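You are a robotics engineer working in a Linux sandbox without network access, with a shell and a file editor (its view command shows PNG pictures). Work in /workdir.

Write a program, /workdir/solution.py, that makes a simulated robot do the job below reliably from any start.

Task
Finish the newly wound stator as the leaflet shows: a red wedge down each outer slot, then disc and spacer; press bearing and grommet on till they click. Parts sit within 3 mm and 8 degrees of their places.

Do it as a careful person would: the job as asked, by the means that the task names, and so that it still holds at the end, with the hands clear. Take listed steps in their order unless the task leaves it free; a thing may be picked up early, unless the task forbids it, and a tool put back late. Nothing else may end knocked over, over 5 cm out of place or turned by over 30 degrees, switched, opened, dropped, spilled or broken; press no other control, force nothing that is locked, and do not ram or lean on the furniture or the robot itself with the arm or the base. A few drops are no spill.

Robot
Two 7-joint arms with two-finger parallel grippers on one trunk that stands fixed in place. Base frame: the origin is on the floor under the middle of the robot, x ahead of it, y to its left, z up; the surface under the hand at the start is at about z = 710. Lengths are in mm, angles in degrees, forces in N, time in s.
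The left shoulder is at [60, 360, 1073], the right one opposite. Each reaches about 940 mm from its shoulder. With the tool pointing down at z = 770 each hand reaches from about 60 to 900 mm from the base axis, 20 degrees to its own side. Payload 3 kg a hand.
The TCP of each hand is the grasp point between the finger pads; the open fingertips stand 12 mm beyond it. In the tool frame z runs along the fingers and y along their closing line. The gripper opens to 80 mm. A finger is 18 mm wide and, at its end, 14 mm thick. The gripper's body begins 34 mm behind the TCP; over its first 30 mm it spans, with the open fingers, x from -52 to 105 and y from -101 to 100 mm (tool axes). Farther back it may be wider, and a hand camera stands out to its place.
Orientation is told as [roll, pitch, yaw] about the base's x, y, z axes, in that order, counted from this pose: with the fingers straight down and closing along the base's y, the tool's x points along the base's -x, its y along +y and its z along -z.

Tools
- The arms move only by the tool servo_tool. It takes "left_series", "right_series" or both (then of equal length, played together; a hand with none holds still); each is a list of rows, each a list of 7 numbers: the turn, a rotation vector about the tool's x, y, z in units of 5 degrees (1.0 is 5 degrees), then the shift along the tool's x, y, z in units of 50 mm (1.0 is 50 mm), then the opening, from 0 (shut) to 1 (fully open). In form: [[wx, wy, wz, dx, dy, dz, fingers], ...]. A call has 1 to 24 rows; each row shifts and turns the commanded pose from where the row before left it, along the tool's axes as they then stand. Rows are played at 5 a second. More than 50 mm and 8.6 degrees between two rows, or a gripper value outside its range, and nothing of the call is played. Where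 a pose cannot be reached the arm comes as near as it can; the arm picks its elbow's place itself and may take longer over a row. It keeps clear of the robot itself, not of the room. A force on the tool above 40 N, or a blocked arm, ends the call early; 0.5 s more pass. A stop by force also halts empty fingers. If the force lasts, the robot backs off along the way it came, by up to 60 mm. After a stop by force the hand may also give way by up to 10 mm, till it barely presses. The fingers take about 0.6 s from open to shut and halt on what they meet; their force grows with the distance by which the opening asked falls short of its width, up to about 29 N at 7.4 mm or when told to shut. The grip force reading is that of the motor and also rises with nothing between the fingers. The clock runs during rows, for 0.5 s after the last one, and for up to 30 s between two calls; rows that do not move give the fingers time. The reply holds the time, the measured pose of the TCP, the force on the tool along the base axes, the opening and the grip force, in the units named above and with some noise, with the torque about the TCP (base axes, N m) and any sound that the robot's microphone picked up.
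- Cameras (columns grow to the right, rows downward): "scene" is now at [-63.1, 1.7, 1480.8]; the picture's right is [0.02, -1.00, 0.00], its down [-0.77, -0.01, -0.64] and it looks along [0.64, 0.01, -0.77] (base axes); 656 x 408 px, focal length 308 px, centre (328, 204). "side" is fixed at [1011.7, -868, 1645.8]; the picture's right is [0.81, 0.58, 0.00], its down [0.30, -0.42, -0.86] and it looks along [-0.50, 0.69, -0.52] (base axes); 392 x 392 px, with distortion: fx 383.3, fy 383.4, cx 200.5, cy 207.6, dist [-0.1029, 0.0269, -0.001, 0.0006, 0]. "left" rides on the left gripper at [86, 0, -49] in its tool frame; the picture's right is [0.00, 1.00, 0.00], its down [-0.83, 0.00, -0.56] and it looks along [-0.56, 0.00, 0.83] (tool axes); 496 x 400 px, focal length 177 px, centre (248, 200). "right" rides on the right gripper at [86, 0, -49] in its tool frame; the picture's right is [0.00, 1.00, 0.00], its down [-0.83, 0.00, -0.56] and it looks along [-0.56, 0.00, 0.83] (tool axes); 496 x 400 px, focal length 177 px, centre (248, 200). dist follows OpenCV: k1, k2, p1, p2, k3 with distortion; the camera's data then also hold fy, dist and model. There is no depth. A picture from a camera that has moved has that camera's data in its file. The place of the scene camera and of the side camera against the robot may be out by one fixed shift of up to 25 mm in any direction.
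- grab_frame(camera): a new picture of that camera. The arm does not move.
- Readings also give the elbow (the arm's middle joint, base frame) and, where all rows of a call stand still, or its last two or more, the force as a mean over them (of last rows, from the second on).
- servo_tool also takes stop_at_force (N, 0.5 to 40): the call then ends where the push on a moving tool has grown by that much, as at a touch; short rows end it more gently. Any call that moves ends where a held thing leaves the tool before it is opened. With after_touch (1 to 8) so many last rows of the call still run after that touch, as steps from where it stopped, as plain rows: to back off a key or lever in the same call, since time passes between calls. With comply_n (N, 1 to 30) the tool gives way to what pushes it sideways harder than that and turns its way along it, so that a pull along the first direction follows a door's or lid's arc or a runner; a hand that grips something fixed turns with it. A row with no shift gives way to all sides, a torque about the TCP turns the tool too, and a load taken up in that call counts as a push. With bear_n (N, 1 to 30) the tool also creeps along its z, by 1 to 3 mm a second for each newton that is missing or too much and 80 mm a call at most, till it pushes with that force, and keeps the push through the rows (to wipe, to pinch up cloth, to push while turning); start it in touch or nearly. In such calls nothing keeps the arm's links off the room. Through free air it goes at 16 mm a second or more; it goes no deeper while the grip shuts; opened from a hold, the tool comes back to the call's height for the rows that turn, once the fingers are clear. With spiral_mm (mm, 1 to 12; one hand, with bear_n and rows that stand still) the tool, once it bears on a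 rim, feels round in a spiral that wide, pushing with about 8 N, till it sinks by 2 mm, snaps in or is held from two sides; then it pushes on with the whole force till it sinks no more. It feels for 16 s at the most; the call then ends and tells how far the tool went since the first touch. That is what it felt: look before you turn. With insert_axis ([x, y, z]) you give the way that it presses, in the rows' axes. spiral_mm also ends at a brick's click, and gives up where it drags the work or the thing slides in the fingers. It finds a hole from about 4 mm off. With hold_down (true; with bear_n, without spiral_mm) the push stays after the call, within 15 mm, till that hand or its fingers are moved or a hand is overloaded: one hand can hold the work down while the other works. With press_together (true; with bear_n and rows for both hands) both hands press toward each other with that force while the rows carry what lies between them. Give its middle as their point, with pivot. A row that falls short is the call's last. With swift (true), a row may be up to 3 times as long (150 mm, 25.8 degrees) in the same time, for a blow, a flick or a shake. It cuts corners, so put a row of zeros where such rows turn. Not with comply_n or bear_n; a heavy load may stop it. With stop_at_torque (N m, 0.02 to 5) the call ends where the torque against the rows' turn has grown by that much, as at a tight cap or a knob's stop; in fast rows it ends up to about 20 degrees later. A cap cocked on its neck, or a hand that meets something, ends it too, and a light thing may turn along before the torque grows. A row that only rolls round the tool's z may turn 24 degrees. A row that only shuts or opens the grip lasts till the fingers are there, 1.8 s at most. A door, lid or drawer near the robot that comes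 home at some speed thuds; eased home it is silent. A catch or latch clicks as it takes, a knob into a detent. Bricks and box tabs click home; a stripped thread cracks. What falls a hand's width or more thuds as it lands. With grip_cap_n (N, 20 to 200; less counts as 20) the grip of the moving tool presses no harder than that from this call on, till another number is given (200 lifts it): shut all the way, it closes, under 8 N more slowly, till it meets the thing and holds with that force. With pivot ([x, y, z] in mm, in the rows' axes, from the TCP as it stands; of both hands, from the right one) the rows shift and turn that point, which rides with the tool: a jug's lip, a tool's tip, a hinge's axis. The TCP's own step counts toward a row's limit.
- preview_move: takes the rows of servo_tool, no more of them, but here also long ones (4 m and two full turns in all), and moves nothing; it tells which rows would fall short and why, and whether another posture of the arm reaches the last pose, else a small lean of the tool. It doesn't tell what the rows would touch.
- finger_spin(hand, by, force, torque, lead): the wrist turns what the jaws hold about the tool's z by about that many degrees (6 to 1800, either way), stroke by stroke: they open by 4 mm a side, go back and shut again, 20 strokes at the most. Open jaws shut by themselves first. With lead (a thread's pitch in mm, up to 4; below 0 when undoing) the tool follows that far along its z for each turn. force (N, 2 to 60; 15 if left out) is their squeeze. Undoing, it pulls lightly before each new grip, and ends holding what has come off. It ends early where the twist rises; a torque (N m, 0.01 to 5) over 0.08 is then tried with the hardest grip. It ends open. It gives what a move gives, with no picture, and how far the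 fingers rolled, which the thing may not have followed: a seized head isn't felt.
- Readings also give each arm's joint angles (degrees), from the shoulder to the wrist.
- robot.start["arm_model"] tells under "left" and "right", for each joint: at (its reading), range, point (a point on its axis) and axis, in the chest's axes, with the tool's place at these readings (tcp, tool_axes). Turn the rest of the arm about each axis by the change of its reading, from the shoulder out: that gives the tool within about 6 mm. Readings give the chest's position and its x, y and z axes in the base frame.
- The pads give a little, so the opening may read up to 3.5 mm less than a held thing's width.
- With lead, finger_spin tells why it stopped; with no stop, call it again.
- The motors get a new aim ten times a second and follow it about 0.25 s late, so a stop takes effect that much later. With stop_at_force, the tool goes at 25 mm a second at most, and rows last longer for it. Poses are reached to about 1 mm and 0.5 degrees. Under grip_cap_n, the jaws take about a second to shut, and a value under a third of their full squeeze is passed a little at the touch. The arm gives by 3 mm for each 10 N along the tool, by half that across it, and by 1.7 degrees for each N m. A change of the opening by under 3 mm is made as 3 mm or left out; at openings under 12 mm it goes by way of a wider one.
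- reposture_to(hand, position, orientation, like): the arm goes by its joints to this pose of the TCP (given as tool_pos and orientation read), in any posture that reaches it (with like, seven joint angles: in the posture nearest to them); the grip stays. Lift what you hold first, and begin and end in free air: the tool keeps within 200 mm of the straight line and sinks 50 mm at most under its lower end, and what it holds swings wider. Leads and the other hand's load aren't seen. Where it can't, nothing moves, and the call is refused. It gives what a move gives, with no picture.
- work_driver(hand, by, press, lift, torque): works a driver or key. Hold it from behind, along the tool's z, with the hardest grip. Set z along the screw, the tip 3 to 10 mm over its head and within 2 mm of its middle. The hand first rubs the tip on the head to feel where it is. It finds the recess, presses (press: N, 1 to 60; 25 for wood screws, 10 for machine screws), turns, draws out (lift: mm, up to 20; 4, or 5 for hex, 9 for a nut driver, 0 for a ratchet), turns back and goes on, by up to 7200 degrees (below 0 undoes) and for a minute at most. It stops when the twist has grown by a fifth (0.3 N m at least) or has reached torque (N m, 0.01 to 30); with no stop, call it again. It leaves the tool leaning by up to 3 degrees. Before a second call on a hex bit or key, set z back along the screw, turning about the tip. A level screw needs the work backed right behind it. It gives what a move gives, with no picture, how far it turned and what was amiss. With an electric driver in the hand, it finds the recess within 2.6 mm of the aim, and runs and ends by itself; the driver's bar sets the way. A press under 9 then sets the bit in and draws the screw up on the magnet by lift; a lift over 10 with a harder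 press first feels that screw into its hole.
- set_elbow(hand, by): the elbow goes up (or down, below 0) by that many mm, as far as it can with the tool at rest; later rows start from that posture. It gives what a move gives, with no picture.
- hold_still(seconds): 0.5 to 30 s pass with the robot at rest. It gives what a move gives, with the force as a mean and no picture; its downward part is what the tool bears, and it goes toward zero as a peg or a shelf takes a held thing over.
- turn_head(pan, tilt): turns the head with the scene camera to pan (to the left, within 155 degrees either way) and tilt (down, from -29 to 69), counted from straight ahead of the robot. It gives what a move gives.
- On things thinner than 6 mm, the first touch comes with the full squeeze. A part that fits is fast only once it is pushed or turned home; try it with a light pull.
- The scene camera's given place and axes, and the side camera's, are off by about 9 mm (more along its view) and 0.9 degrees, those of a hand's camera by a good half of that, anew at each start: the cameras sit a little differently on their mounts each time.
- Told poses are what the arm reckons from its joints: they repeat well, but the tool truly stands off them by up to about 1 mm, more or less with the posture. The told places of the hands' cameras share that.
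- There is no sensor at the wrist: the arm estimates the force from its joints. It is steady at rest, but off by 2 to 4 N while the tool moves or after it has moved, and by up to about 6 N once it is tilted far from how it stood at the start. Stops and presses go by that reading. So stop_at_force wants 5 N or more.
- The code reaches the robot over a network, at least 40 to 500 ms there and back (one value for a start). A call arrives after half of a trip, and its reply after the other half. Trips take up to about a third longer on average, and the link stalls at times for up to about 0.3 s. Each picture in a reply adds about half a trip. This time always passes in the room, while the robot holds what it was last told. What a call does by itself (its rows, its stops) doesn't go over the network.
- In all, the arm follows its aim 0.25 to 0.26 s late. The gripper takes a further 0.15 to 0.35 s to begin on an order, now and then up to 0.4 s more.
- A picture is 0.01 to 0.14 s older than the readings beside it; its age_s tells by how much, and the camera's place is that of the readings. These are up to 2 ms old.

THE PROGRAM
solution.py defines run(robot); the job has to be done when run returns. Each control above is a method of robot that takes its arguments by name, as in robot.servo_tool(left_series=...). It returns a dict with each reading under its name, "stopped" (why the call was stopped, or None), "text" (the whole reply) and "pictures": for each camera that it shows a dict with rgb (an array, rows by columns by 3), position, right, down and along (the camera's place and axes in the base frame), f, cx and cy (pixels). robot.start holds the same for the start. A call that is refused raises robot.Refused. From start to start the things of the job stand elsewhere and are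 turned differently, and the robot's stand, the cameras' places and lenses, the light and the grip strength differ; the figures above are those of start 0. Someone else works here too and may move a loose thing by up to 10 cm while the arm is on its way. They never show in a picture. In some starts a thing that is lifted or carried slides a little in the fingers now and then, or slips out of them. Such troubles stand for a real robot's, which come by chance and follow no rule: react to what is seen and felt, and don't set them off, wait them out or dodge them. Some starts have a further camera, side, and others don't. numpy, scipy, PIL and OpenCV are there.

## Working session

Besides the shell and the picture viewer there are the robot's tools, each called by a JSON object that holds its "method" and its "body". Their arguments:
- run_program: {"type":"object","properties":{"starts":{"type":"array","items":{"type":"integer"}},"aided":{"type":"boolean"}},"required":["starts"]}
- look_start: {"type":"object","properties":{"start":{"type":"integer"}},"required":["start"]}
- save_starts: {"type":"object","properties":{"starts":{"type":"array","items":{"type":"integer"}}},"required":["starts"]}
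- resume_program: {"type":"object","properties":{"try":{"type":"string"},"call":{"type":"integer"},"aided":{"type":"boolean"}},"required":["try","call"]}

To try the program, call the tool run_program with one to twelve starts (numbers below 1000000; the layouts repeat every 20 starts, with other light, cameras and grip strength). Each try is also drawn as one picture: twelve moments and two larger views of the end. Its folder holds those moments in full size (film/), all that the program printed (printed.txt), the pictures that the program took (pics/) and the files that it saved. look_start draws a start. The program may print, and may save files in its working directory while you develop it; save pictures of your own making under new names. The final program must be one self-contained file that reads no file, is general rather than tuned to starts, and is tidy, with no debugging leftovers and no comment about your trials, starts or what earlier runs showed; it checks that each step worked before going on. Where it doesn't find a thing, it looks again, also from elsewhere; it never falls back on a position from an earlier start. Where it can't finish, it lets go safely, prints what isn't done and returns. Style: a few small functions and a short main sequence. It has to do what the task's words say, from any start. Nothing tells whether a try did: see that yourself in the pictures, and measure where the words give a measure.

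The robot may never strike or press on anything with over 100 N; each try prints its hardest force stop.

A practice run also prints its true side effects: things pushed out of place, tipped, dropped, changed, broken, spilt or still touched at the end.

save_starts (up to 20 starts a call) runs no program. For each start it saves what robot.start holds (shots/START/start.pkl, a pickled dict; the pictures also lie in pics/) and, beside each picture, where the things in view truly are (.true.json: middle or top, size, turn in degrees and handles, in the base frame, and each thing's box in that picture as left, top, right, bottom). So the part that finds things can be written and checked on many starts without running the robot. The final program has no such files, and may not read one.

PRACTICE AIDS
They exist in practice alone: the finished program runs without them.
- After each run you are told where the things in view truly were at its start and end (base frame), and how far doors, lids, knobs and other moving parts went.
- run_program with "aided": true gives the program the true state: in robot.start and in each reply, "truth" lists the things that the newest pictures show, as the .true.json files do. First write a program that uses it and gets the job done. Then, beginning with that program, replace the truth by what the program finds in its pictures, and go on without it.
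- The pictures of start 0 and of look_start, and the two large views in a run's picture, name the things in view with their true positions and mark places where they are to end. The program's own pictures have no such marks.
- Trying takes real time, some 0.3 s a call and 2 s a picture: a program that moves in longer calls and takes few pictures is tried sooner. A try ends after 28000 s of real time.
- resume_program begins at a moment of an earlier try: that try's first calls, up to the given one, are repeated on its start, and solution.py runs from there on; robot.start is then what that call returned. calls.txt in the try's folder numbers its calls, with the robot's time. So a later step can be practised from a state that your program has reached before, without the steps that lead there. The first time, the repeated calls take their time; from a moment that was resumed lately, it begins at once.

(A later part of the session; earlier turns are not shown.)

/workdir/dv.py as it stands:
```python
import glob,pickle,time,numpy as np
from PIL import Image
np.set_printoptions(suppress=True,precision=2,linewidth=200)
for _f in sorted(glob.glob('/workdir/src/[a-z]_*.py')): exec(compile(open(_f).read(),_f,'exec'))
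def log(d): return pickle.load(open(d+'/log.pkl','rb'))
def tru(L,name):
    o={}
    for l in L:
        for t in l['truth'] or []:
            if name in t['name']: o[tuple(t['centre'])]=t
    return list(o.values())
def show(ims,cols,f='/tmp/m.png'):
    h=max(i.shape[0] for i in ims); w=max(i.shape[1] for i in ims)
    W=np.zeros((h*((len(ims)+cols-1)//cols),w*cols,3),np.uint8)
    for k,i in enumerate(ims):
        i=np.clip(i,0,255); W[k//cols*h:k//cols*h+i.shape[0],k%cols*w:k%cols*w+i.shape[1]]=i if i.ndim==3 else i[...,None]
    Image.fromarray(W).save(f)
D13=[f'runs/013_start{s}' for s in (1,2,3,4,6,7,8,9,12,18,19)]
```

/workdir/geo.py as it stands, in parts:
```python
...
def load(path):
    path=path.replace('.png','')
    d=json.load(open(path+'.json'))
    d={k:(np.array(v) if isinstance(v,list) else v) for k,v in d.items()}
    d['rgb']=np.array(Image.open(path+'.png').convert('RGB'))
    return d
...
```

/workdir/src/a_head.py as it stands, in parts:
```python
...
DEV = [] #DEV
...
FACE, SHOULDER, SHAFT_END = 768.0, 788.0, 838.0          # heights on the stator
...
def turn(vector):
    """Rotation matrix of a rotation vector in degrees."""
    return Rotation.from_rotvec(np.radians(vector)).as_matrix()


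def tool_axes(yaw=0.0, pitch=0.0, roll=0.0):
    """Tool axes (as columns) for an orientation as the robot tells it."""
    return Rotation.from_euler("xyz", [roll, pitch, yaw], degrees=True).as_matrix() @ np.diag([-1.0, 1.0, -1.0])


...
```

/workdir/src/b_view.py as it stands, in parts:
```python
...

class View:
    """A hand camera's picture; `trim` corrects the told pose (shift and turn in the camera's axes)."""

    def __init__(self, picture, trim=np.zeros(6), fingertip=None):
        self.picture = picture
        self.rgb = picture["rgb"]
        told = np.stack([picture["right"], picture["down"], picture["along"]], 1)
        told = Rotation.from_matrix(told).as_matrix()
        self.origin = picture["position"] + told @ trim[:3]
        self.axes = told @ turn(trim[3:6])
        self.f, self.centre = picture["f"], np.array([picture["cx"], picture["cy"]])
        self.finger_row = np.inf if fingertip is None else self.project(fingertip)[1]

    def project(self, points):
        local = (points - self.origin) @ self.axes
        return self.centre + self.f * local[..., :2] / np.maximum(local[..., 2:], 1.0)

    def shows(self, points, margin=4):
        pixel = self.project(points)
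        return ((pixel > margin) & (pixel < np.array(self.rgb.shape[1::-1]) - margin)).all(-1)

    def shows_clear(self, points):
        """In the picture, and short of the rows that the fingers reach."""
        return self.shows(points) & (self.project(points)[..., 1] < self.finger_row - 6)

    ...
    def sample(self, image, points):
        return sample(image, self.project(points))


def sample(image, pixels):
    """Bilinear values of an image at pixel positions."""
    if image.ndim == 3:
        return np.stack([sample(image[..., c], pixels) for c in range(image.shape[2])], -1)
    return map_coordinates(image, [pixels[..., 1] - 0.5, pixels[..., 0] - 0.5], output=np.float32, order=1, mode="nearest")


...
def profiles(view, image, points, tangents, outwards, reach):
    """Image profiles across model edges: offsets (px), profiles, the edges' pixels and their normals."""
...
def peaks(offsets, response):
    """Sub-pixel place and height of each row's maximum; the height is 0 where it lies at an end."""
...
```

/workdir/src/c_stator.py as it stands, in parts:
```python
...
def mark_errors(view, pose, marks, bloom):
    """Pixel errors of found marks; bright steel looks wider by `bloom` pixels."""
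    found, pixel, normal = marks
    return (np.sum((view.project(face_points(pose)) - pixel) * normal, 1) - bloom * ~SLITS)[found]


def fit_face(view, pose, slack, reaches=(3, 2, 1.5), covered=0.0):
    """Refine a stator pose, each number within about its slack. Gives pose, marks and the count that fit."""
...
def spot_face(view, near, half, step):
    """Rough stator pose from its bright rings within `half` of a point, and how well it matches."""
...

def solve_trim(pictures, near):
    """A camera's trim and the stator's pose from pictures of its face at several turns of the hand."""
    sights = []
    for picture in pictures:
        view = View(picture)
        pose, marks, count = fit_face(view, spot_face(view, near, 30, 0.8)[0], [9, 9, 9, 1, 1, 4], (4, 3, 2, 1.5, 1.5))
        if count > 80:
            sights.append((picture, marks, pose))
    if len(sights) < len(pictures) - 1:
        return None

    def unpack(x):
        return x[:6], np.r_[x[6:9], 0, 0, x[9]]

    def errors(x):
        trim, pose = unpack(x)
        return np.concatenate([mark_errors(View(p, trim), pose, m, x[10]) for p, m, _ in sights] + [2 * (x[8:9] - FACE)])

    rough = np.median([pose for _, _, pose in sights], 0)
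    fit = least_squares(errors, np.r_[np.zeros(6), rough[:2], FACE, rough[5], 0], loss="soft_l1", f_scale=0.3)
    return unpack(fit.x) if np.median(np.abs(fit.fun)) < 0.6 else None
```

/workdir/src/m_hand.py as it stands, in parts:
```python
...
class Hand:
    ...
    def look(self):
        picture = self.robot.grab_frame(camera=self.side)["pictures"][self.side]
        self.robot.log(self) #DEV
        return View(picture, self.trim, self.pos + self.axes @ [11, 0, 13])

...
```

{"method": "run_program", "body": {"starts": [2,1,3,5,27,49], "aided": true}}

```text
start 2: the program ran to its end; ended at 298 s after 260 calls; force stops 0; side effects: none; picture: runs/016_start2/film.png
truly, at the start (base frame, mm): long red wedge middle [508.0, -111.0, 735.0], turned -89.0 degrees; long red wedge middle [513.0, 248.0, 735.0], turned -90.0 degrees; long red wedge middle [509.0, -143.0, 735.0], turned -89.0 degrees; long red wedge middle [513.0, 216.0, 735.0], turned -90.0 degrees; long red wedge middle [509.0, -175.0, 735.0], turned -89.0 degrees; long red wedge middle [513.0, 184.0, 735.0], turned -90.0 degrees; long red wedge middle [513.0, 152.0, 735.0], turned -90.0 degrees; long red wedge middle [513.0, 120.0, 735.0], turned -90.0 degrees; green insulating disc middle [597.0, 245.0, 731.0], turned -90.0 degrees; brass spacer middle [581.0, 154.0, 723.0], turned 45.0 degrees; orange sealed bearing middle [623.0, -157.0, 723.0], turned -79.0 degrees; black grommet middle [606.0, -263.0, 725.0], turned -143.0 degrees; wedge and bearing board middle [562.0, -189.0, 720.0], turned -89.0 degrees; newly wound stator middle [565.0, 0.0, 781.0], turned -90.0 degrees; wedge and disc board middle [565.0, 200.0, 720.0], turned -90.0 degrees; wedging block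 middle [565.0, 0.0, 730.0], turned -90.0 degrees
truly, at the end (base frame, mm): long red wedge middle [582.0, 60.0, 767.0], turned -106.0 degrees; long red wedge middle [507.0, -115.0, 735.0], turned -88.0 degrees; long red wedge middle [551.0, 60.0, 767.0], turned -76.0 degrees; long red wedge middle [508.0, -147.0, 735.0], turned -88.0 degrees; long red wedge middle [523.0, 45.0, 767.0], turned -46.0 degrees; long red wedge middle [505.0, -14.0, 767.0], turned -166.0 degrees; long red wedge middle [506.0, 18.0, 767.0], turned -16.0 degrees; long red wedge middle [520.0, -42.0, 767.0], turned -136.0 degrees; long red wedge middle [513.0, 154.0, 735.0], turned -90.0 degrees; long red wedge middle [548.0, -59.0, 767.0], turned -104.0 degrees; long red wedge middle [513.0, 122.0, 735.0], turned -90.0 degrees; long red wedge middle [580.0, -59.0, 767.0], turned -76.0 degrees; green insulating disc middle [597.0, 245.0, 731.0], turned -90.0 degrees; brass spacer middle [581.0, 155.0, 723.0], turned 45.0 degrees; orange sealed bearing middle [622.0, -159.0, 723.0], turned -78.0 degrees; black grommet middle [607.0, -265.0, 725.0], turned -142.0 degrees
truly, parts that move: red side cutters handle turns from 0 (shut) to 38 (open) degrees: -0 at the start, -0 to -0 on the way, -0 at the end

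start 1: the program ran to its end; ended at 291 s after 236 calls; force stops 0; side effects: none; picture: runs/016_start1/film.png
truly, at the start (base frame, mm): long red wedge middle [456.0, -18.0, 735.0], turned -92.0 degrees; long red wedge middle [455.0, -50.0, 735.0], turned -92.0 degrees; long red wedge middle [454.0, -82.0, 735.0], turned -92.0 degrees; long red wedge middle [452.0, -114.0, 735.0], turned -92.0 degrees; long red wedge middle [451.0, -146.0, 735.0], turned -92.0 degrees; long red wedge middle [463.0, 220.0, 735.0], turned -90.0 degrees; long red wedge middle [450.0, -178.0, 735.0], turned -92.0 degrees; green insulating disc middle [547.0, 345.0, 731.0], turned -90.0 degrees; brass spacer middle [541.0, 226.0, 723.0], turned -179.0 degrees; orange sealed bearing middle [511.0, -209.0, 721.0], turned 121.0 degrees; black grommet middle [597.0, -90.0, 721.0], turned -69.0 degrees; wedge and disc board middle [515.0, 300.0, 720.0], turned -90.0 degrees; newly wound stator middle [515.0, 100.0, 781.0], turned -90.0 degrees; wedge and bearing board middle [505.0, -100.0, 720.0], turned -92.0 degrees; wedging block middle [515.0, 100.0, 730.0], turned -90.0 degrees; stator leaflet middle [706.0, 152.0, 844.0], turned -90.0 degrees
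truly, at the end (base frame, mm): long red wedge middle [458.0, -7.0, 735.0], turned -93.0 degrees; long red wedge middle [457.0, -39.0, 735.0], turned -93.0 degrees; long red wedge middle [470.0, 142.0, 767.0], turned -44.0 degrees; long red wedge middle [456.0, 82.0, 767.0], turned -164.0 degrees; long red wedge middle [455.0, 114.0, 767.0], turned -13.0 degrees; long red wedge middle [472.0, 55.0, 767.0], turned -133.0 degrees; long red wedge middle [464.0, 247.0, 735.0], turned -89.0 degrees; long red wedge middle [501.0, 40.0, 767.0], turned -103.0 degrees; long red wedge middle [464.0, 215.0, 735.0], turned -89.0 degrees; long red wedge middle [533.0, 40.0, 767.0], turned -73.0 degrees; green insulating disc middle [547.0, 343.0, 731.0], turned -89.0 degrees; brass spacer middle [542.0, 223.0, 723.0], turned -178.0 degrees; orange sealed bearing middle [511.0, -208.0, 720.0], turned 121.0 degrees; black grommet middle [598.0, -88.0, 721.0], turned -77.0 degrees; wedge and disc board middle [515.0, 296.0, 720.0], turned -89.0 degrees; newly wound stator middle [515.0, 99.0, 781.0], turned -88.0 degrees

start 3: the program ran to its end; ended at 362 s after 258 calls; force stops 0; side effects: none; picture: runs/016_start3/film.png
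truly, at the start (base frame, mm): long red wedge middle [463.0, -20.0, 735.0], turned -90.0 degrees; long red wedge middle [463.0, -52.0, 735.0], turned -90.0 degrees; long red wedge middle [463.0, -84.0, 735.0], turned -90.0 degrees; long red wedge middle [463.0, -116.0, 735.0], turned -90.0 degrees; long red wedge middle [458.0, 251.0, 735.0], turned -88.0 degrees; long red wedge middle [463.0, -148.0, 735.0], turned -90.0 degrees; long red wedge middle [459.0, 219.0, 735.0], turned -88.0 degrees; long red wedge middle [463.0, -180.0, 735.0], turned -90.0 degrees; green insulating disc middle [539.0, 347.0, 731.0], turned -88.0 degrees; brass spacer middle [537.0, 229.0, 723.0], turned -3.0 degrees; orange sealed bearing middle [423.0, -192.0, 720.0], turned -174.0 degrees; black grommet middle [423.0, -135.0, 721.0], turned -76.0 degrees; wedge and disc board middle [509.0, 301.0, 720.0], turned -88.0 degrees; wedge and bearing board middle [515.0, -100.0, 720.0], turned -90.0 degrees; newly wound stator middle [515.0, 100.0, 781.0], turned -90.0 degrees; stator leaflet middle [706.0, 152.0, 844.0], turned -90.0 degrees
truly, at the end (base frame, mm): long red wedge middle [532.0, 159.0, 767.0], turned -105.0 degrees; long red wedge middle [463.0, -18.0, 735.0], turned -90.0 degrees; long red wedge middle [463.0, -52.0, 735.0], turned -90.0 degrees; long red wedge middle [472.0, 144.0, 767.0], turned -46.0 degrees; long red wedge middle [455.0, 85.0, 767.0], turned -167.0 degrees; long red wedge middle [456.0, 118.0, 767.0], turned -16.0 degrees; long red wedge middle [470.0, 57.0, 767.0], turned -136.0 degrees; long red wedge middle [458.0, 249.0, 735.0], turned -88.0 degrees; long red wedge middle [498.0, 41.0, 767.0], turned -107.0 degrees; long red wedge middle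 [459.0, 217.0, 735.0], turned -88.0 degrees; long red wedge middle [529.0, 40.0, 767.0], turned -76.0 degrees; green insulating disc middle [539.0, 346.0, 731.0], turned -88.0 degrees; brass spacer middle [537.0, 228.0, 723.0], turned -3.0 degrees; orange sealed bearing middle [423.0, -191.0, 720.0], turned -172.0 degrees; black grommet middle [423.0, -135.0, 721.0], turned -76.0 degrees; wedge and disc board middle [508.0, 299.0, 720.0], turned -88.0 degrees

start 5: the program ran to its end; ended at 317 s after 254 calls; force stops 0; side effects: none; picture: runs/016_start5/film.png
truly, at the start (base frame, mm): long red wedge middle [463.0, -20.0, 735.0], turned -90.0 degrees; long red wedge middle [463.0, -52.0, 735.0], turned -90.0 degrees; long red wedge middle [458.0, 317.0, 735.0], turned -87.0 degrees; long red wedge middle [463.0, -84.0, 735.0], turned -90.0 degrees; long red wedge middle [459.0, 285.0, 735.0], turned -87.0 degrees; long red wedge middle [463.0, -116.0, 735.0], turned -90.0 degrees; long red wedge middle [461.0, 253.0, 735.0], turned -87.0 degrees; long red wedge middle [463.0, -148.0, 735.0], turned -90.0 degrees; long red wedge middle [462.0, 221.0, 735.0], turned -87.0 degrees; long red wedge middle [463.0, -180.0, 735.0], turned -90.0 degrees; green insulating disc middle [540.0, 349.0, 731.0], turned -87.0 degrees; brass spacer middle [570.0, 234.0, 723.0], turned -77.0 degrees; orange sealed bearing middle [558.0, -11.0, 723.0], turned -140.0 degrees; black grommet middle [518.0, -99.0, 725.0], turned -127.0 degrees; wedge and bearing board middle [515.0, -100.0, 720.0], turned -90.0 degrees; newly wound stator middle [515.0, 100.0, 781.0], turned -90.0 degrees
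truly, at the end (base frame, mm): long red wedge middle [533.0, 159.0, 767.0], turned -107.0 degrees; long red wedge middle [463.0, -20.0, 735.0], turned -90.0 degrees; long red wedge middle [463.0, -52.0, 735.0], turned -90.0 degrees; long red wedge middle [473.0, 146.0, 767.0], turned -48.0 degrees; long red wedge middle [454.0, 87.0, 767.0], turned -167.0 degrees; long red wedge middle [455.0, 118.0, 767.0], turned -17.0 degrees; long red wedge middle [469.0, 58.0, 767.0], turned -136.0 degrees; long red wedge middle [460.0, 255.0, 735.0], turned -88.0 degrees; long red wedge middle [496.0, 41.0, 767.0], turned -107.0 degrees; long red wedge middle [462.0, 223.0, 735.0], turned -88.0 degrees; long red wedge middle [528.0, 40.0, 767.0], turned -78.0 degrees; green insulating disc middle [540.0, 350.0, 731.0], turned -88.0 degrees; brass spacer middle [569.0, 235.0, 723.0], turned -77.0 degrees; orange sealed bearing middle [558.0, -11.0, 723.0], turned -140.0 degrees; black grommet middle [518.0, -99.0, 725.0], turned -127.0 degrees; wedge and disc board middle [510.0, 305.0, 720.0], turned -88.0 degrees

start 27: the program ran to its end; ended at 287 s after 227 calls; force stops 0; side effects: none; picture: runs/016_start27/film.png
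truly, at the start (base frame, mm): long red wedge middle [463.0, 330.0, 735.0], turned -90.0 degrees; long red wedge middle [463.0, -70.0, 735.0], turned -90.0 degrees; long red wedge middle [463.0, 298.0, 735.0], turned -90.0 degrees; long red wedge middle [463.0, -102.0, 735.0], turned -90.0 degrees; long red wedge middle [463.0, 266.0, 735.0], turned -90.0 degrees; long red wedge middle [463.0, -134.0, 735.0], turned -90.0 degrees; long red wedge middle [463.0, 234.0, 735.0], turned -90.0 degrees; long red wedge middle [463.0, -166.0, 735.0], turned -90.0 degrees; long red wedge middle [463.0, 202.0, 735.0], turned -90.0 degrees; long red wedge middle [463.0, -198.0, 735.0], turned -90.0 degrees; long red wedge middle [463.0, 170.0, 735.0], turned -90.0 degrees; long red wedge middle [463.0, -230.0, 735.0], turned -90.0 degrees; green insulating disc middle [547.0, 295.0, 731.0], turned -90.0 degrees; brass spacer middle [547.0, 200.0, 723.0], turned -90.0 degrees; orange sealed bearing middle [516.0, -240.0, 723.0], turned 161.0 degrees; black grommet middle [632.0, -205.0, 717.0], turned -135.0 degrees
truly, at the end (base frame, mm): long red wedge middle [530.0, 109.0, 767.0], turned -105.0 degrees; long red wedge middle [463.0, -67.0, 735.0], turned -90.0 degrees; long red wedge middle [499.0, 109.0, 767.0], turned -76.0 degrees; long red wedge middle [463.0, -99.0, 735.0], turned -90.0 degrees; long red wedge middle [471.0, 93.0, 767.0], turned -45.0 degrees; long red wedge middle [455.0, 34.0, 767.0], turned -164.0 degrees; long red wedge middle [455.0, 66.0, 767.0], turned -15.0 degrees; long red wedge middle [471.0, 6.0, 767.0], turned -135.0 degrees; long red wedge middle [463.0, 202.0, 735.0], turned -90.0 degrees; long red wedge middle [499.0, -10.0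, 767.0], turned -105.0 degrees; long red wedge middle [463.0, 170.0, 735.0], turned -90.0 degrees; long red wedge middle [531.0, -10.0, 767.0], turned -76.0 degrees; green insulating disc middle [547.0, 295.0, 731.0], turned -90.0 degrees; brass spacer middle [547.0, 200.0, 723.0], turned -90.0 degrees; orange sealed bearing middle [516.0, -239.0, 723.0], turned 161.0 degrees; black grommet middle [632.0, -205.0, 717.0], turned -135.0 degrees

start 49: the program ran to its end; ended at 277 s after 226 calls; force stops 0; side effects: none; picture: runs/016_start49/film.png
truly, at the start (base frame, mm): long red wedge middle [463.0, 280.0, 735.0], turned -90.0 degrees; long red wedge middle [463.0, -120.0, 735.0], turned -90.0 degrees; long red wedge middle [463.0, 248.0, 735.0], turned -90.0 degrees; long red wedge middle [463.0, 216.0, 735.0], turned -90.0 degrees; long red wedge middle [463.0, 184.0, 735.0], turned -90.0 degrees; long red wedge middle [463.0, -216.0, 735.0], turned -90.0 degrees; long red wedge middle [463.0, 152.0, 735.0], turned -90.0 degrees; long red wedge middle [463.0, -248.0, 735.0], turned -90.0 degrees; long red wedge middle [463.0, 120.0, 735.0], turned -90.0 degrees; long red wedge middle [463.0, -280.0, 735.0], turned -90.0 degrees; green insulating disc middle [547.0, 245.0, 731.0], turned -90.0 degrees; brass spacer middle [500.0, 122.0, 723.0], turned 178.0 degrees; orange sealed bearing middle [527.0, -291.0, 723.0], turned -96.0 degrees; black grommet middle [514.0, -222.0, 725.0], turned -108.0 degrees; copper wire middle [630.0, 483.0, 718.0]; wedge and disc board middle [515.0, 200.0, 720.0], turned -90.0 degrees
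truly, at the end (base frame, mm): long red wedge middle [530.0, 60.0, 767.0], turned -105.0 degrees; long red wedge middle [463.0, -120.0, 735.0], turned -90.0 degrees; long red wedge middle [463.0, -152.0, 735.0], turned -90.0 degrees; long red wedge middle [471.0, 43.0, 767.0], turned -45.0 degrees; long red wedge middle [455.0, -17.0, 767.0], turned -165.0 degrees; long red wedge middle [455.0, 15.0, 767.0], turned -15.0 degrees; long red wedge middle [472.0, -44.0, 767.0], turned -135.0 degrees; long red wedge middle [463.0, 152.0, 735.0], turned -90.0 degrees; long red wedge middle [499.0, -60.0, 767.0], turned -105.0 degrees; long red wedge middle [463.0, 120.0, 735.0], turned -90.0 degrees; long red wedge middle [531.0, -60.0, 767.0], turned -75.0 degrees; green insulating disc middle [547.0, 245.0, 731.0], turned -90.0 degrees; brass spacer middle [500.0, 122.0, 723.0], turned 178.0 degrees; orange sealed bearing middle [527.0, -291.0, 723.0], turned -96.0 degrees; black grommet middle [514.0, -222.0, 725.0], turned -108.0 degrees; wedge and bearing board middle [515.0, -200.0, 720.0], turned -90.0 degrees
```

```bash
cd /workdir && grep -h "left the\|GONE\|LOST\|heard\|Trace" runs/016_start*/notes.txt | cut -c1-200; grep -A2 "take" runs/016_start2/notes.txt | head -16| cut -c1-150; python - <<'E'
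from dv import *
ims=[]
for s in (2,1,3):
  L=log(f'runs/016_start{s}')
  for i in (10,12,13):
    l=L[i]; h=l['cam']
    ims.append(cv2.resize(l['pic']['rgb'][190:310,138:358],None,fx=2,fy=2,interpolation=cv2.INTER_CUBIC))
show(ims,3)
E
```

```text
take 13 #56/23 [ 512.1 -270.3  735. ] true-seen [-1.1 -0.7 -0. ] tilt 0 1.7
  slid [-0.  -0.2  2.2] #59/24 [581.8 -59.3 820.9] true-seen [-0.9 -0.5 -2.9] tilt 1 1.7
  slot -75 depth 6.9 True [-0.5  0.3 -6.9] [565.3   0.3 768.6   0.2]
--
take 13 #72/27 [ 511.  -238.6  735.1] true-seen [-0.  -0.4 -0.1] tilt 0 1.7
  slid [ 0.  -0.5  4.3] #75/28 [549.3 -59.7 820.9] true-seen [-0.2 -0.4 -3.9] tilt 1 1.7
  slot -105 depth -3.8 False [ 0.3 -0.9  3.8] [565.3   0.1 768.5   0.2]
--
take 13 #113/33 [ 510.6 -208.4  735. ] true-seen [-0.6  0.4  0. ] tilt 4 1.7
  slid [0.  0.  3.4] #116/34 [520.8 -42.9 821.7] true-seen [ 0.3  0.1 -3.7] tilt 0 1.7
  slot -135 depth 5.2 True [-0.4 -0.1 -5.2] [565.4   0.2 768.5   0.6]
--
take 13 #130/37 [ 509.7 -177.3  735. ] true-seen [-0.7  0.3  0. ] tilt 4 1.7
  slid [-0.   0.6  3.1] #133/38 [506.  -15.5 820.3] true-seen [ 0.2 -1.1 -3.3] tilt 0 1.7
  slot -165 depth 5.8 True [-0.2 -0.1 -5.8] [565.5   0.3 768.9   0.6]
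--
```

View /tmp/m.png

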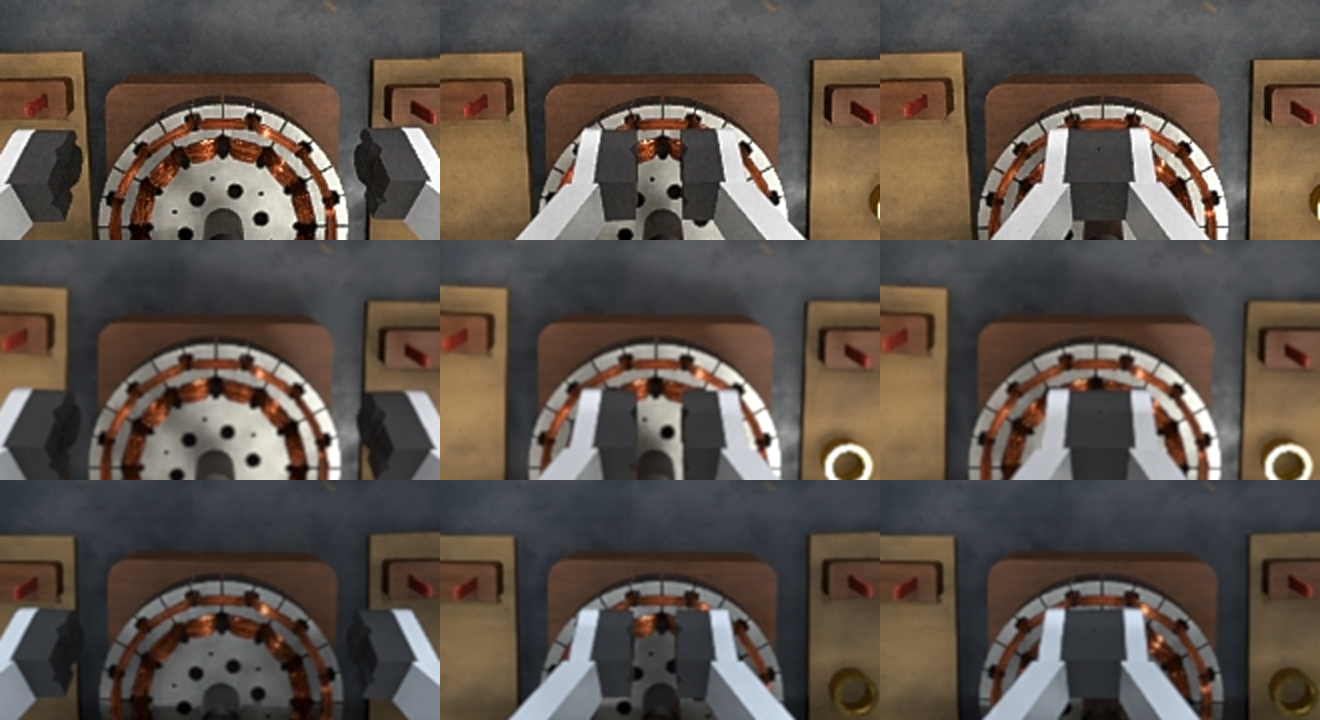

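```bash
cd /workdir && cat > t11.py <<'E'
from dv import *
R={}
for s in (2,1,3,5,27,49):
    L=log(f'runs/016_start{s}'); st=tru(L,'stator')
    near=np.array([t for t in st if 'newly' in t['name']][0]['centre'],float)
    for h in ('right','left'):
        M=[l for l in L if l['cam']==h]; M=M[1:] if h=='right' else M
        P=[l['pic'] for l in M]
        o={}
        for nm,idx in (('old',range(13,19)),('vert9',range(9)),('all',[*range(9),*range(13,19)])):
            r=solve_trim([P[i] for i in idx],near); o[nm]=r
            print(s,h,nm,r[0],r[1][[0,1,2,5]]-[*near[:2],768,0])
        R[s,h]=(o,M[9:13])
pickle.dump(R,open('/tmp/cal16.pkl','wb'))
E
python t11.py
```

```text
2 right old [-0.7   1.83 -2.58  0.02  0.57 -0.04] [0.42 0.31 0.6  0.24]
2 right vert9 [-0.27  1.37 -2.12  0.05  0.52 -0.05] [ 0.4   0.52 -0.04  0.21]
2 right all [-0.43  1.72 -2.62  0.02  0.53 -0.08] [0.42 0.4  0.63 0.26]
2 left old [ 0.27  1.16  4.46  0.31 -0.55  0.15] [0.4  0.99 0.11 0.11]
2 left vert9 [-0.09  1.32  4.38  0.47 -0.4   0.02] [ 0.23  0.94 -0.01  0.25]
2 left all [ 0.24  1.19  4.36  0.35 -0.52  0.07] [0.33 0.96 0.18 0.18]
1 right old [-1.15 -3.23 -1.01  0.28  0.66 -0.98] [-0.46  0.28 -0.37  0.5 ]
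1 right vert9 [-0.49 -1.98 -1.49  0.74  0.27 -0.61] [-0.56 -0.01 -0.05  0.03]
1 right all [-1.19 -2.73 -1.19  0.47  0.57 -0.75] [-0.46  0.15 -0.23  0.26]
1 left old [ 4.87  1.83  1.78 -0.6  -0.3   0.1 ] [ 0.85 -2.19 -0.14  0.68]
1 left vert9 [ 4.64  2.44  1.14 -0.5  -0.17 -0.16] [ 0.83 -1.87  0.01  1.08]
1 left all [ 4.98  2.31  1.47 -0.48 -0.29 -0.04] [ 0.85 -1.94 -0.27  0.89]
3 right old [ 2.16  0.95 -5.96  0.06 -0.26  0.01] [ 0.2   0.11  0.26 -0.21]
3 right vert9 [ 2.29  0.41 -5.81 -0.09 -0.31 -0.  ] [ 0.22 -0.01 -0.03 -0.24]
3 right all [ 2.19  0.66 -5.97 -0.04 -0.27 -0.02] [ 0.21  0.05  0.16 -0.2 ]
3 left old [ 3.85 -0.92  8.14  0.25  0.22 -0.1 ] [-0.99 -0.26  0.56 -1.05]
3 left vert9 [ 4.   -0.72  8.7   0.39  0.21 -0.38] [-0.96 -0.32  0.01 -0.79]
3 left all [ 4.08 -0.55  8.15  0.35  0.17 -0.3 ] [-0.99 -0.3   0.61 -0.88]
5 right old [-1.28  1.61  3.08  0.2   0.32 -0.16] [0.42 0.19 0.48 0.17]
5 right vert9 [-2.    1.47  3.12  0.24  0.45  0.1 ] [ 0.22  0.05 -0.01 -0.01]
5 right all [-1.86  1.67  2.9   0.22  0.44  0.04] [0.32 0.14 0.42 0.03]
5 left old [ 1.64  3.32  3.1   0.36  0.15 -0.03] [ 0.13  1.1   0.34 -0.34]
5 left vert9 [ 1.28  2.6   3.51  0.24  0.33 -0.44] [ 0.07  1.09 -0.03  0.11]
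5 left all [ 1.75  2.95  3.18  0.27  0.16 -0.28] [ 0.1   1.09  0.35 -0.1 ]Traceback (most recent call last):
  File "/workdir/t11.py", line 5, in <module>
    near=np.array([t for t in st if 'newly' in t['name']][0]['centre'],float)
                  ~~~~~~~~~~~~~~~~~~~~~~~~~~~~~~~~~~~~~~~^^^
IndexError: list index out of range
```

```bash
cd /workdir && sed -i "s/st=tru(L,'stator')/st=tru(L,'stator') or 0/; s/near=np.array(\[t for t in st if 'newly' in t\['name'\]\]\[0\]\['centre'\],float)/near=np.array({27:(515,50,781),49:(515,0,781)}.get(s) or [t for t in st if 'newly' in t['name']][0]['centre'],float)/; s/^            print/            if s>20: print/" t11.py && python t11.py && cat > t12.py <<'E'
from dv import *
R=pickle.load(open('/tmp/cal16.pkl','rb'))
ims=[]
for (s,h),(o,M) in R.items():
    trim=o['all'][0]; row=[]
    for l in (M[0],M[3]):
        v=View(l['pic'],trim); r=l['last']; p=np.array(r[h+'_tool_pos']); A=tool_axes(*r[h+'_orientation'][::-1]); w=r[h+'_grip_width']
        z,y=np.mgrid[20:-30:-0.25,-25:25:0.25]
        y=y+np.sign(y)*w/2
        g=p+np.stack([9+0*y,y,z],-1)@A.T
        row.append(v.sample(v.rgb,g))
    ims+=row
show(ims,6)
E
python t12.py
```

```text
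27 right old [ 0.06 -0.51 -3.02 -0.07  1.19  0.3 ] [-0.98  0.27 -0.39  0.32]
27 right vert9 [ 0.47 -0.76 -3.52 -0.29  1.02  0.28] [-1.    0.3  -0.01  0.34]
27 right all [ 0.28 -0.77 -3.11 -0.19  1.1   0.3 ] [-0.98  0.32 -0.49  0.32]
27 left old [-10.12  -1.15   8.68   0.1   -0.33   0.33] [ 0.53 -0.18 -0.29  0.19]
27 left vert9 [-10.43  -1.41   8.07   0.06  -0.35   0.54] [ 0.32 -0.18 -0.03 -0.02]
27 left all [-10.46  -1.71   8.5    0.    -0.3    0.57] [ 0.39 -0.14 -0.38 -0.05]
49 right old [ 0.4   5.65 -3.37 -0.04 -0.07 -0.03] [ 0.44 -0.68  0.33  0.08]
49 right vert9 [ 0.4   5.83 -3.21  0.08 -0.1  -0.02] [ 0.23 -0.73 -0.01  0.04]
49 right all [ 0.39  5.97 -3.47  0.04 -0.08 -0.  ] [ 0.33 -0.69  0.37  0.04]
49 left old [-1.12  4.44  0.37  0.14  0.07  0.95] [ 1.92  0.    0.8  -0.06]
49 left vert9 [-1.17  4.28  0.82  0.24  0.18  0.73] [ 1.84  0.13 -0.04  0.18]
49 left all [-0.93  4.61  0.23  0.19  0.07  0.79] [1.88 0.06 0.78 0.1 ]
```

View /tmp/m.png

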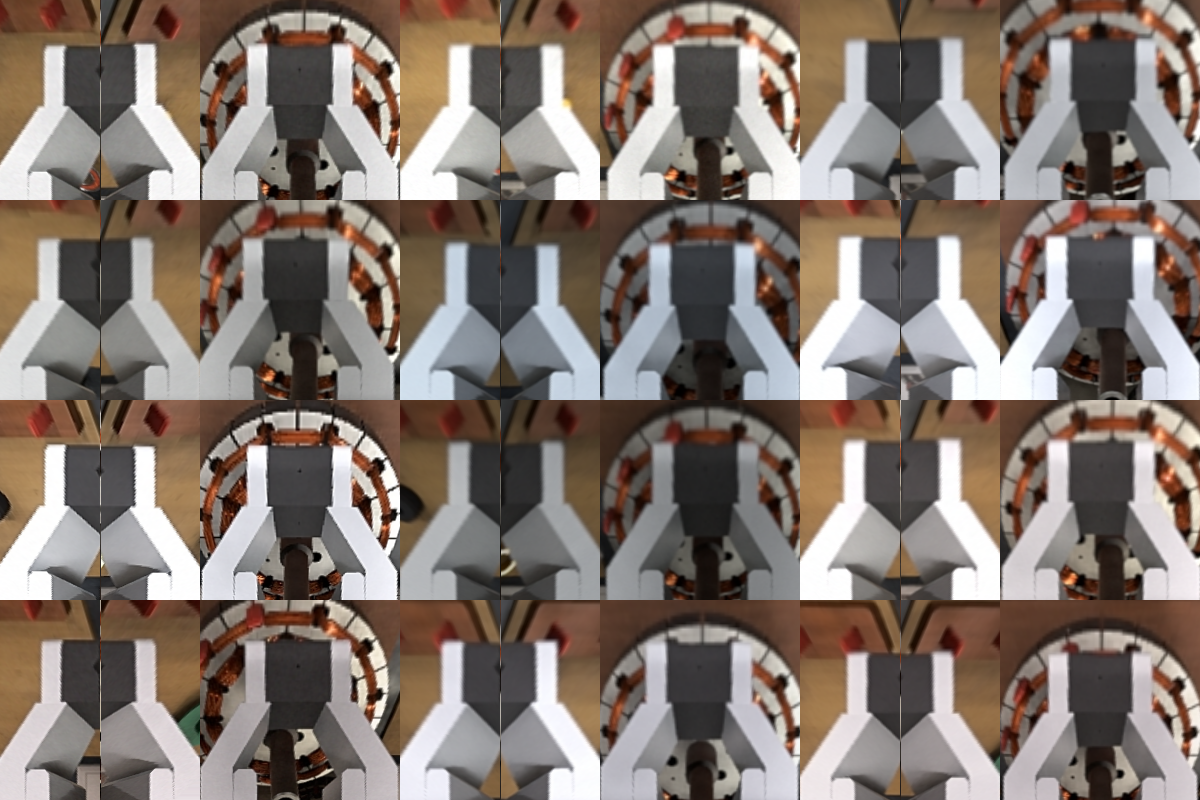

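```bash
cd /workdir && cat > t13.py <<'E'
from dv import *
R=pickle.load(open('/tmp/cal16.pkl','rb'))
out=[]
for (s,h),(o,M) in R.items():
    trim=o['all'][0]; row=[]
    for l in (M[0],M[2]):
        v=View(l['pic'],trim); r=l['last']; p=np.array(r[h+'_tool_pos']); A=tool_axes(*r[h+'_orientation'][::-1]); w=r[h+'_grip_width']
        im=v.rgb.min(2); res=[]
        for sg in (-1,1):
            t=np.arange(5,17,0.05); z=np.array([-3,0,3,6.])
            g=p+np.stack(np.broadcast_arrays(9,sg*(w/2+t[None]),z[:,None]),-1)@A.T
            d=gaussian_filter1d(v.sample(im,g).mean(0),7,order=1)
            yi,yo=t[d.argmax()],t[d.argmin()]
            t2=np.arange(14,4,-0.05)
            g=p+np.stack(np.broadcast_arrays(9,sg*(w/2+(yi+yo)/2+np.array([-.8,0,.8])[:,None]),t2[None]),-1)@A.T
            d=gaussian_filter1d(v.sample(im,g).mean(0),9,order=1)
            res.append((yi,yo,t2[d.argmax()]))
        res=np.array(res); row+=[*res.mean(0),(res[1,0]-res[0,0])/2,res[1,2]-res[0,2]]
    print(s,h,np.array(row)); out.append(row)
print(np.mean(out,0),np.std(out,0))
E
python t13.py
```

```text
2 right [ 8.95 13.92  8.87 -0.15  0.45  9.25 14.3  10.7  -0.1   3.1 ]
2 left [ 9.   14.22  8.8   1.4   0.    9.15 14.35 10.82  1.45  4.25]
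1 right [ 9.42 14.65 10.25  0.82  0.4   9.32 14.72 10.45  0.67  0.1 ]
1 left [ 9.17 14.25 10.45 -1.32  0.3   9.3  14.52 10.22 -1.25 -0.05]
3 right [ 8.85 14.12  9.15  0.4  -0.5   9.05 14.17  8.77  0.5  -0.05]
3 left [ 9.87 15.17 10.95 -0.27  0.2   9.42 14.65 10.95 -0.08  0.3 ]
5 right [ 8.87 13.72  8.7  -0.17 -0.4   9.25 14.12 10.57 -0.15 -0.15]
5 left [ 9.15 14.37  9.6   1.3   0.2   9.27 14.42 11.25  1.37  0.1 ]
27 right [ 9.4  14.62 10.1   0.4   0.3   9.35 14.52  9.92  0.2   0.15]
27 left [ 9.37 14.32 10.02 -0.52  0.25  9.37 15.4  10.87 -0.42  1.75]
49 right [ 9.25 14.4   9.77 -0.3  -0.05  9.3  14.4   9.72 -0.25 -0.05]
49 left [ 8.2  13.25  7.05 -0.1   0.3   9.   13.92  7.02 -0.05  0.15]
[ 9.13 14.25  9.48  0.12  0.12  9.25 14.46 10.11  0.16  0.8 ] [0.39 0.47 1.   0.75 0.29 0.12 0.36 1.13 0.72 1.39]
```

```bash
cd /workdir && python - <<'E'
import re
s=open('src/c_stator.py').read()
i=s.index('def solve_trim')
s=s[:i].rstrip()+'\n'
open('src/c_stator.py','w').write(s)
open('src/c_trim.py','w').write('''

# ---------------------------------------------------------------- how a hand's camera really sits

def finger_pattern():
    """Edges of the white strip beside each pad of the open fingers: points, and directions into the strip."""
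    marks = []
    for s in (-1, 1):
        for z in (-3, 0, 3, 6):
            marks += [((9, s * 49.25, z), (0, s, 0)), ((9, s * 54.4, z), (0, -s, 0))]
        marks += [((9, s * y, 9.5), (0, 0, -1)) for y in (51.0, 51.5, 52.1, 52.6)]
    return tuple(np.array(column, float) for column in zip(*marks))


FINGER_MARKS, FINGER_NORMALS = finger_pattern()


def find_fingers(view, reach):
    """Where the fingers' edges show in a picture: (their points, their pixels, their normals)."""
    pos, axes = view.tool
    points, normals = pos + FINGER_MARKS @ axes.T, FINGER_NORMALS @ axes.T
    offsets, values, pixel, normal = profiles(view, view.rgb.min(2), points, np.cross(normals, axes[:, 0]), normals, reach)
    offset, strength = peaks(offsets, 4 * gaussian_filter1d(values, 3.0, axis=1, order=1))
    found = strength > 0.08 * values.max(1) + 2
    return points[found], (pixel + offset[:, None] * normal)[found], normal[found]


def solve_trim(views, near):
    """A camera's trim and the stator's pose, from pictures of the face and the open fingers at several turns of the hand.

    The face gives the camera's tilt and the fingers its place; each told pose may be out by a little."""
    sights = []
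    for view in views:
        pose, marks, count = fit_face(view, spot_face(view, near, 30, 0.8)[0], [9, 9, 9, 1, 1, 4], (4, 3, 2, 1.5, 1.5))
        if count > 80:
            sights.append((view, marks, pose))
    if len(sights) < len(views) - 1:
        return None

    def errors(x, fingers):
        trim, blooms, slips = x[:6], x[10:12], x[12:].reshape(-1, 3)
        parts = [(x[8:9] - FACE) / 5, slips.ravel()]
        for (view, marks, _), slip, edges in zip(sights, slips, fingers):
            view = view.trimmed(trim)
            parts.append(mark_errors(view, np.r_[x[6:9] + slip, 0, 0, x[9]], marks, blooms[0]))
            if edges:
                points, pixel, normal = edges
                parts.append(np.sum((view.project(points) - pixel) * normal, 1) - blooms[1])
        return np.concatenate(parts)

    rough = np.median([pose for _, _, pose in sights], 0)
    x = np.r_[np.zeros(6), rough[:2], FACE, rough[5], np.zeros(2 + 3 * len(sights))]
    for reach in (None, 5, 2):
        fingers = [reach and find_fingers(view.trimmed(x[:6]), reach) for view, _, _ in sights]
        fit = least_squares(errors, x, args=(fingers,), loss="soft_l1", f_scale=0.3, ftol=1e-5)
        x = fit.x
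    DEV.append(('cal',sum(len(f[0]) for f in fingers),np.median(np.abs(fit.fun)).round(2),x[10:12],x[12:].reshape(-1,3).std(0))) #DEV
    if np.median(np.abs(fit.fun)) < 0.6 and sum(len(edges[0]) for edges in fingers) > 40:
        return x[:6], np.r_[x[6:9], 0, 0, x[9]]
    return None
''')
s=open('src/b_view.py').read()
a=s.index('class View'); b=s.index('    def project')
s=s[:a]+'''class View:
    """A hand camera's picture, taken at the tool pose (position, axes).

    `trim` corrects the camera's told pose by a shift and a turn in its own axes."""

    def __init__(self, picture, tool, trim):
        self.picture, self.tool, self.rgb = picture, tool, picture["rgb"]
        told = np.stack([picture["right"], picture["down"], picture["along"]], 1)
        told = Rotation.from_matrix(told).as_matrix()
        self.origin = picture["position"] + told @ trim[:3]
        self.axes = told @ turn(trim[3:6])
        self.f, self.centre = picture["f"], np.array([picture["cx"], picture["cy"]])

    def trimmed(self, trim):
        return View(self.picture, self.tool, trim)

'''+s[b:]
s=s.replace('''        return self.shows(points) & (self.project(points)[..., 1] < self.finger_row - 6)''','''        pos, axes = self.tool
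        return self.shows(points) & (self.project(points)[..., 1] < self.project(pos + axes @ [9, 0, 13])[1] - 2)''')
open('src/b_view.py','w').write(s)
s=open('src/m_hand.py').read()
s=s.replace('View(picture, self.trim, self.pos + self.axes @ [11, 0, 13])','View(picture, (self.pos, self.axes), self.trim)')
open('src/m_hand.py','w').write(s)
E
cat >> dv.py <<'E'
def V(l,trim=None):
    h=l['cam']; r=l['last']
    return View(l['pic'],(np.array(r[h+'_tool_pos']),tool_axes(*r[h+'_orientation'][::-1])),l['trim'] if trim is None else trim)
def crop(v,p,half=45,k=4):
    u=v.project(p).astype(int)
    im=np.pad(v.rgb,((200,200),(200,200),(0,0)))[u[1]+200-half:u[1]+200+half,u[0]+200-half:u[0]+200+half]
    return cv2.resize(im,None,fx=k,fy=k,interpolation=cv2.INTER_CUBIC)
E
cat > t14.py <<'E'
from dv import *
R=pickle.load(open('/tmp/cal16.pkl','rb')); T={}
for s in (2,1,3,5,27,49):
    L=log(f'runs/016_start{s}')
    for h in ('right','left'):
        M=[l for l in L if l['cam']==h]; M=M[1:] if h=='right' else M
        near=R[s,h][0]['all'][1][:3]
        for nm,idx in (('old',range(13,19)),('vert',range(6))):
            t=time.time(); r=solve_trim([V(M[i],np.zeros(6)) for i in idx],near)
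            print(s,h,nm,r and r[0],r and r[1][[0,1,2,5]],*DEV[0][1:],'%.1fs'%(time.time()-t)); DEV.clear()
            if nm=='old': T[s,h]=r
pickle.dump(T,open('/tmp/trim16.pkl','wb'))
E
python t14.py
```

```text
2 right old [-0.91  1.81 -2.69  0.09  0.6  -0.08] [565.27   0.21 768.61   0.29] 107 0.08 [ 0.07 -0.02] [0.16 0.19 0.15] 1.0s
2 right vert [ 0.15  1.64 -2.86  0.08  0.4   0.21] [565.21   0.54 768.75  -0.07] 98 0.07 [ 0.06 -0.11] [0.27 0.21 0.2 ] 1.0s
2 left old [-0.99  0.66  6.33  0.37 -0.44  0.05] [565.95   0.24 766.28   0.24] 69 0.13 [0.34 0.45] [0.89 0.53 0.32] 1.2s
2 left vert None None 30 0.11 [ 0.33 -0.98] [0.28 0.8  0.16] 1.9s
1 right old [-1.47 -2.91 -2.1   0.39  0.55 -0.58] [514.03 100.08 768.54   0.09] 99 0.12 [0.34 0.08] [0.63 0.33 0.28] 1.3s
1 right vert [ 0.02 -2.42 -1.59  0.53  0.09  0.06] [514.42 100.13 768.27  -0.63] 83 0.12 [ 0.32 -0.17] [0.17 0.24 0.1 ] 1.2s
1 left old [ 5.73  1.55  1.11 -0.56 -0.13 -0.05] [515.23  98.68 768.02   0.94] 74 0.09 [ 0.19 -0.19] [1.05 0.79 0.26] 1.3s
1 left vert [ 0.22  1.65  0.72 -0.6   1.55 -2.45] [515.53  98.03 768.26   3.94] 57 0.09 [0.18 0.02] [0.22 0.48 0.23] 1.5s
3 right old [ 2.04  0.2  -6.44 -0.17 -0.2  -0.08] [515.08 100.12 768.58  -0.12] 105 0.11 [0.26 0.  ] [0.13 0.2  0.26] 1.1s
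3 right vert [ 2.6   0.48 -6.39 -0.13 -0.47  0.32] [515.12  99.87 768.61  -0.6 ] 97 0.08 [0.24 0.03] [0.1  0.21 0.14] 1.4s
3 left old [ 4.16 -0.23  8.46  0.38  0.21 -0.29] [514.25  99.81 768.58  -0.89] 66 0.1 [0.27 0.01] [0.23 0.32 0.11] 1.3s
3 left vert [ 3.73 -0.47  9.72  0.44  0.32 -0.39] [514.43  99.78 767.26  -0.73] 58 0.08 [ 0.25 -0.19] [0.21 0.57 0.08] 1.3s
5 right old [-1.94  0.88  2.08  0.14  0.4  -0.31] [514.77  99.69 769.04   0.33] 111 0.1 [-0.04 -0.01] [0.53 0.67 0.36] 1.1s
5 right vert [-0.88  1.38  2.9   0.19  0.04  0.29] [515.08 100.03 768.41  -0.34] 94 0.09 [-0.04 -0.14] [0.07 0.21 0.09] 1.5s
5 left old [ 0.29  2.12  3.76  0.26  0.33 -0.37] [515.06 100.3  767.35   0.04] 77 0.11 [0.35 0.16] [0.72 0.68 0.18] 1.2s
5 left vert [1.8  3.35 3.8  0.42 0.1  0.09] [515.26 101.09 767.83  -0.48] 50 0.11 [0.33 0.03] [0.15 0.27 0.07] 1.4s
27 right old [ 0.03 -0.62 -2.38 -0.13  1.07  0.31] [514.34  50.05 767.12   0.3 ] 95 0.11 [0.28 0.14] [0.35 0.41 0.34] 1.1s
27 right vert None None 11 0.09 [ 0.26 -0.59] [0.15 0.34 0.25] 1.8s
27 left old [-10.6   -1.37   7.83   0.04  -0.14   0.48] [515.3   50.07 768.5    0.14] 88 0.1 [ 0.03 -0.33] [0.3  0.72 0.24] 1.2s
27 left vert [-12.21  -0.96   7.73   0.05   0.29  -0.21] [515.17  49.7  768.8    0.96] 73 0.1 [ 0.02 -0.52] [0.18 0.38 0.14] 1.5s
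49 right old [-0.08  4.99 -3.69 -0.1   0.1  -0.17] [515.16  -0.75 768.29   0.26] 106 0.09 [ 0.22 -0.1 ] [0.16 0.43 0.18] 1.2s
49 right vert [-0.33  5.22 -3.41 -0.06  0.22 -0.38] [515.08  -0.64 768.14   0.51] 100 0.08 [0.21 0.02] [0.22 0.26 0.14] 1.4s
49 left old [-1.07  2.87 -0.88 -0.    0.19  0.68] [516.11   0.08 769.21   0.23] 68 0.08 [ 0.18 -0.02] [0.55 1.1  0.49] 1.3s
49 left vert [-5.45  4.44 -0.22  0.08  1.84 -1.68] [516.63   0.28 769.26   3.1 ] 52 0.07 [0.17 0.14] [0.1  0.15 0.12] 1.3s
```

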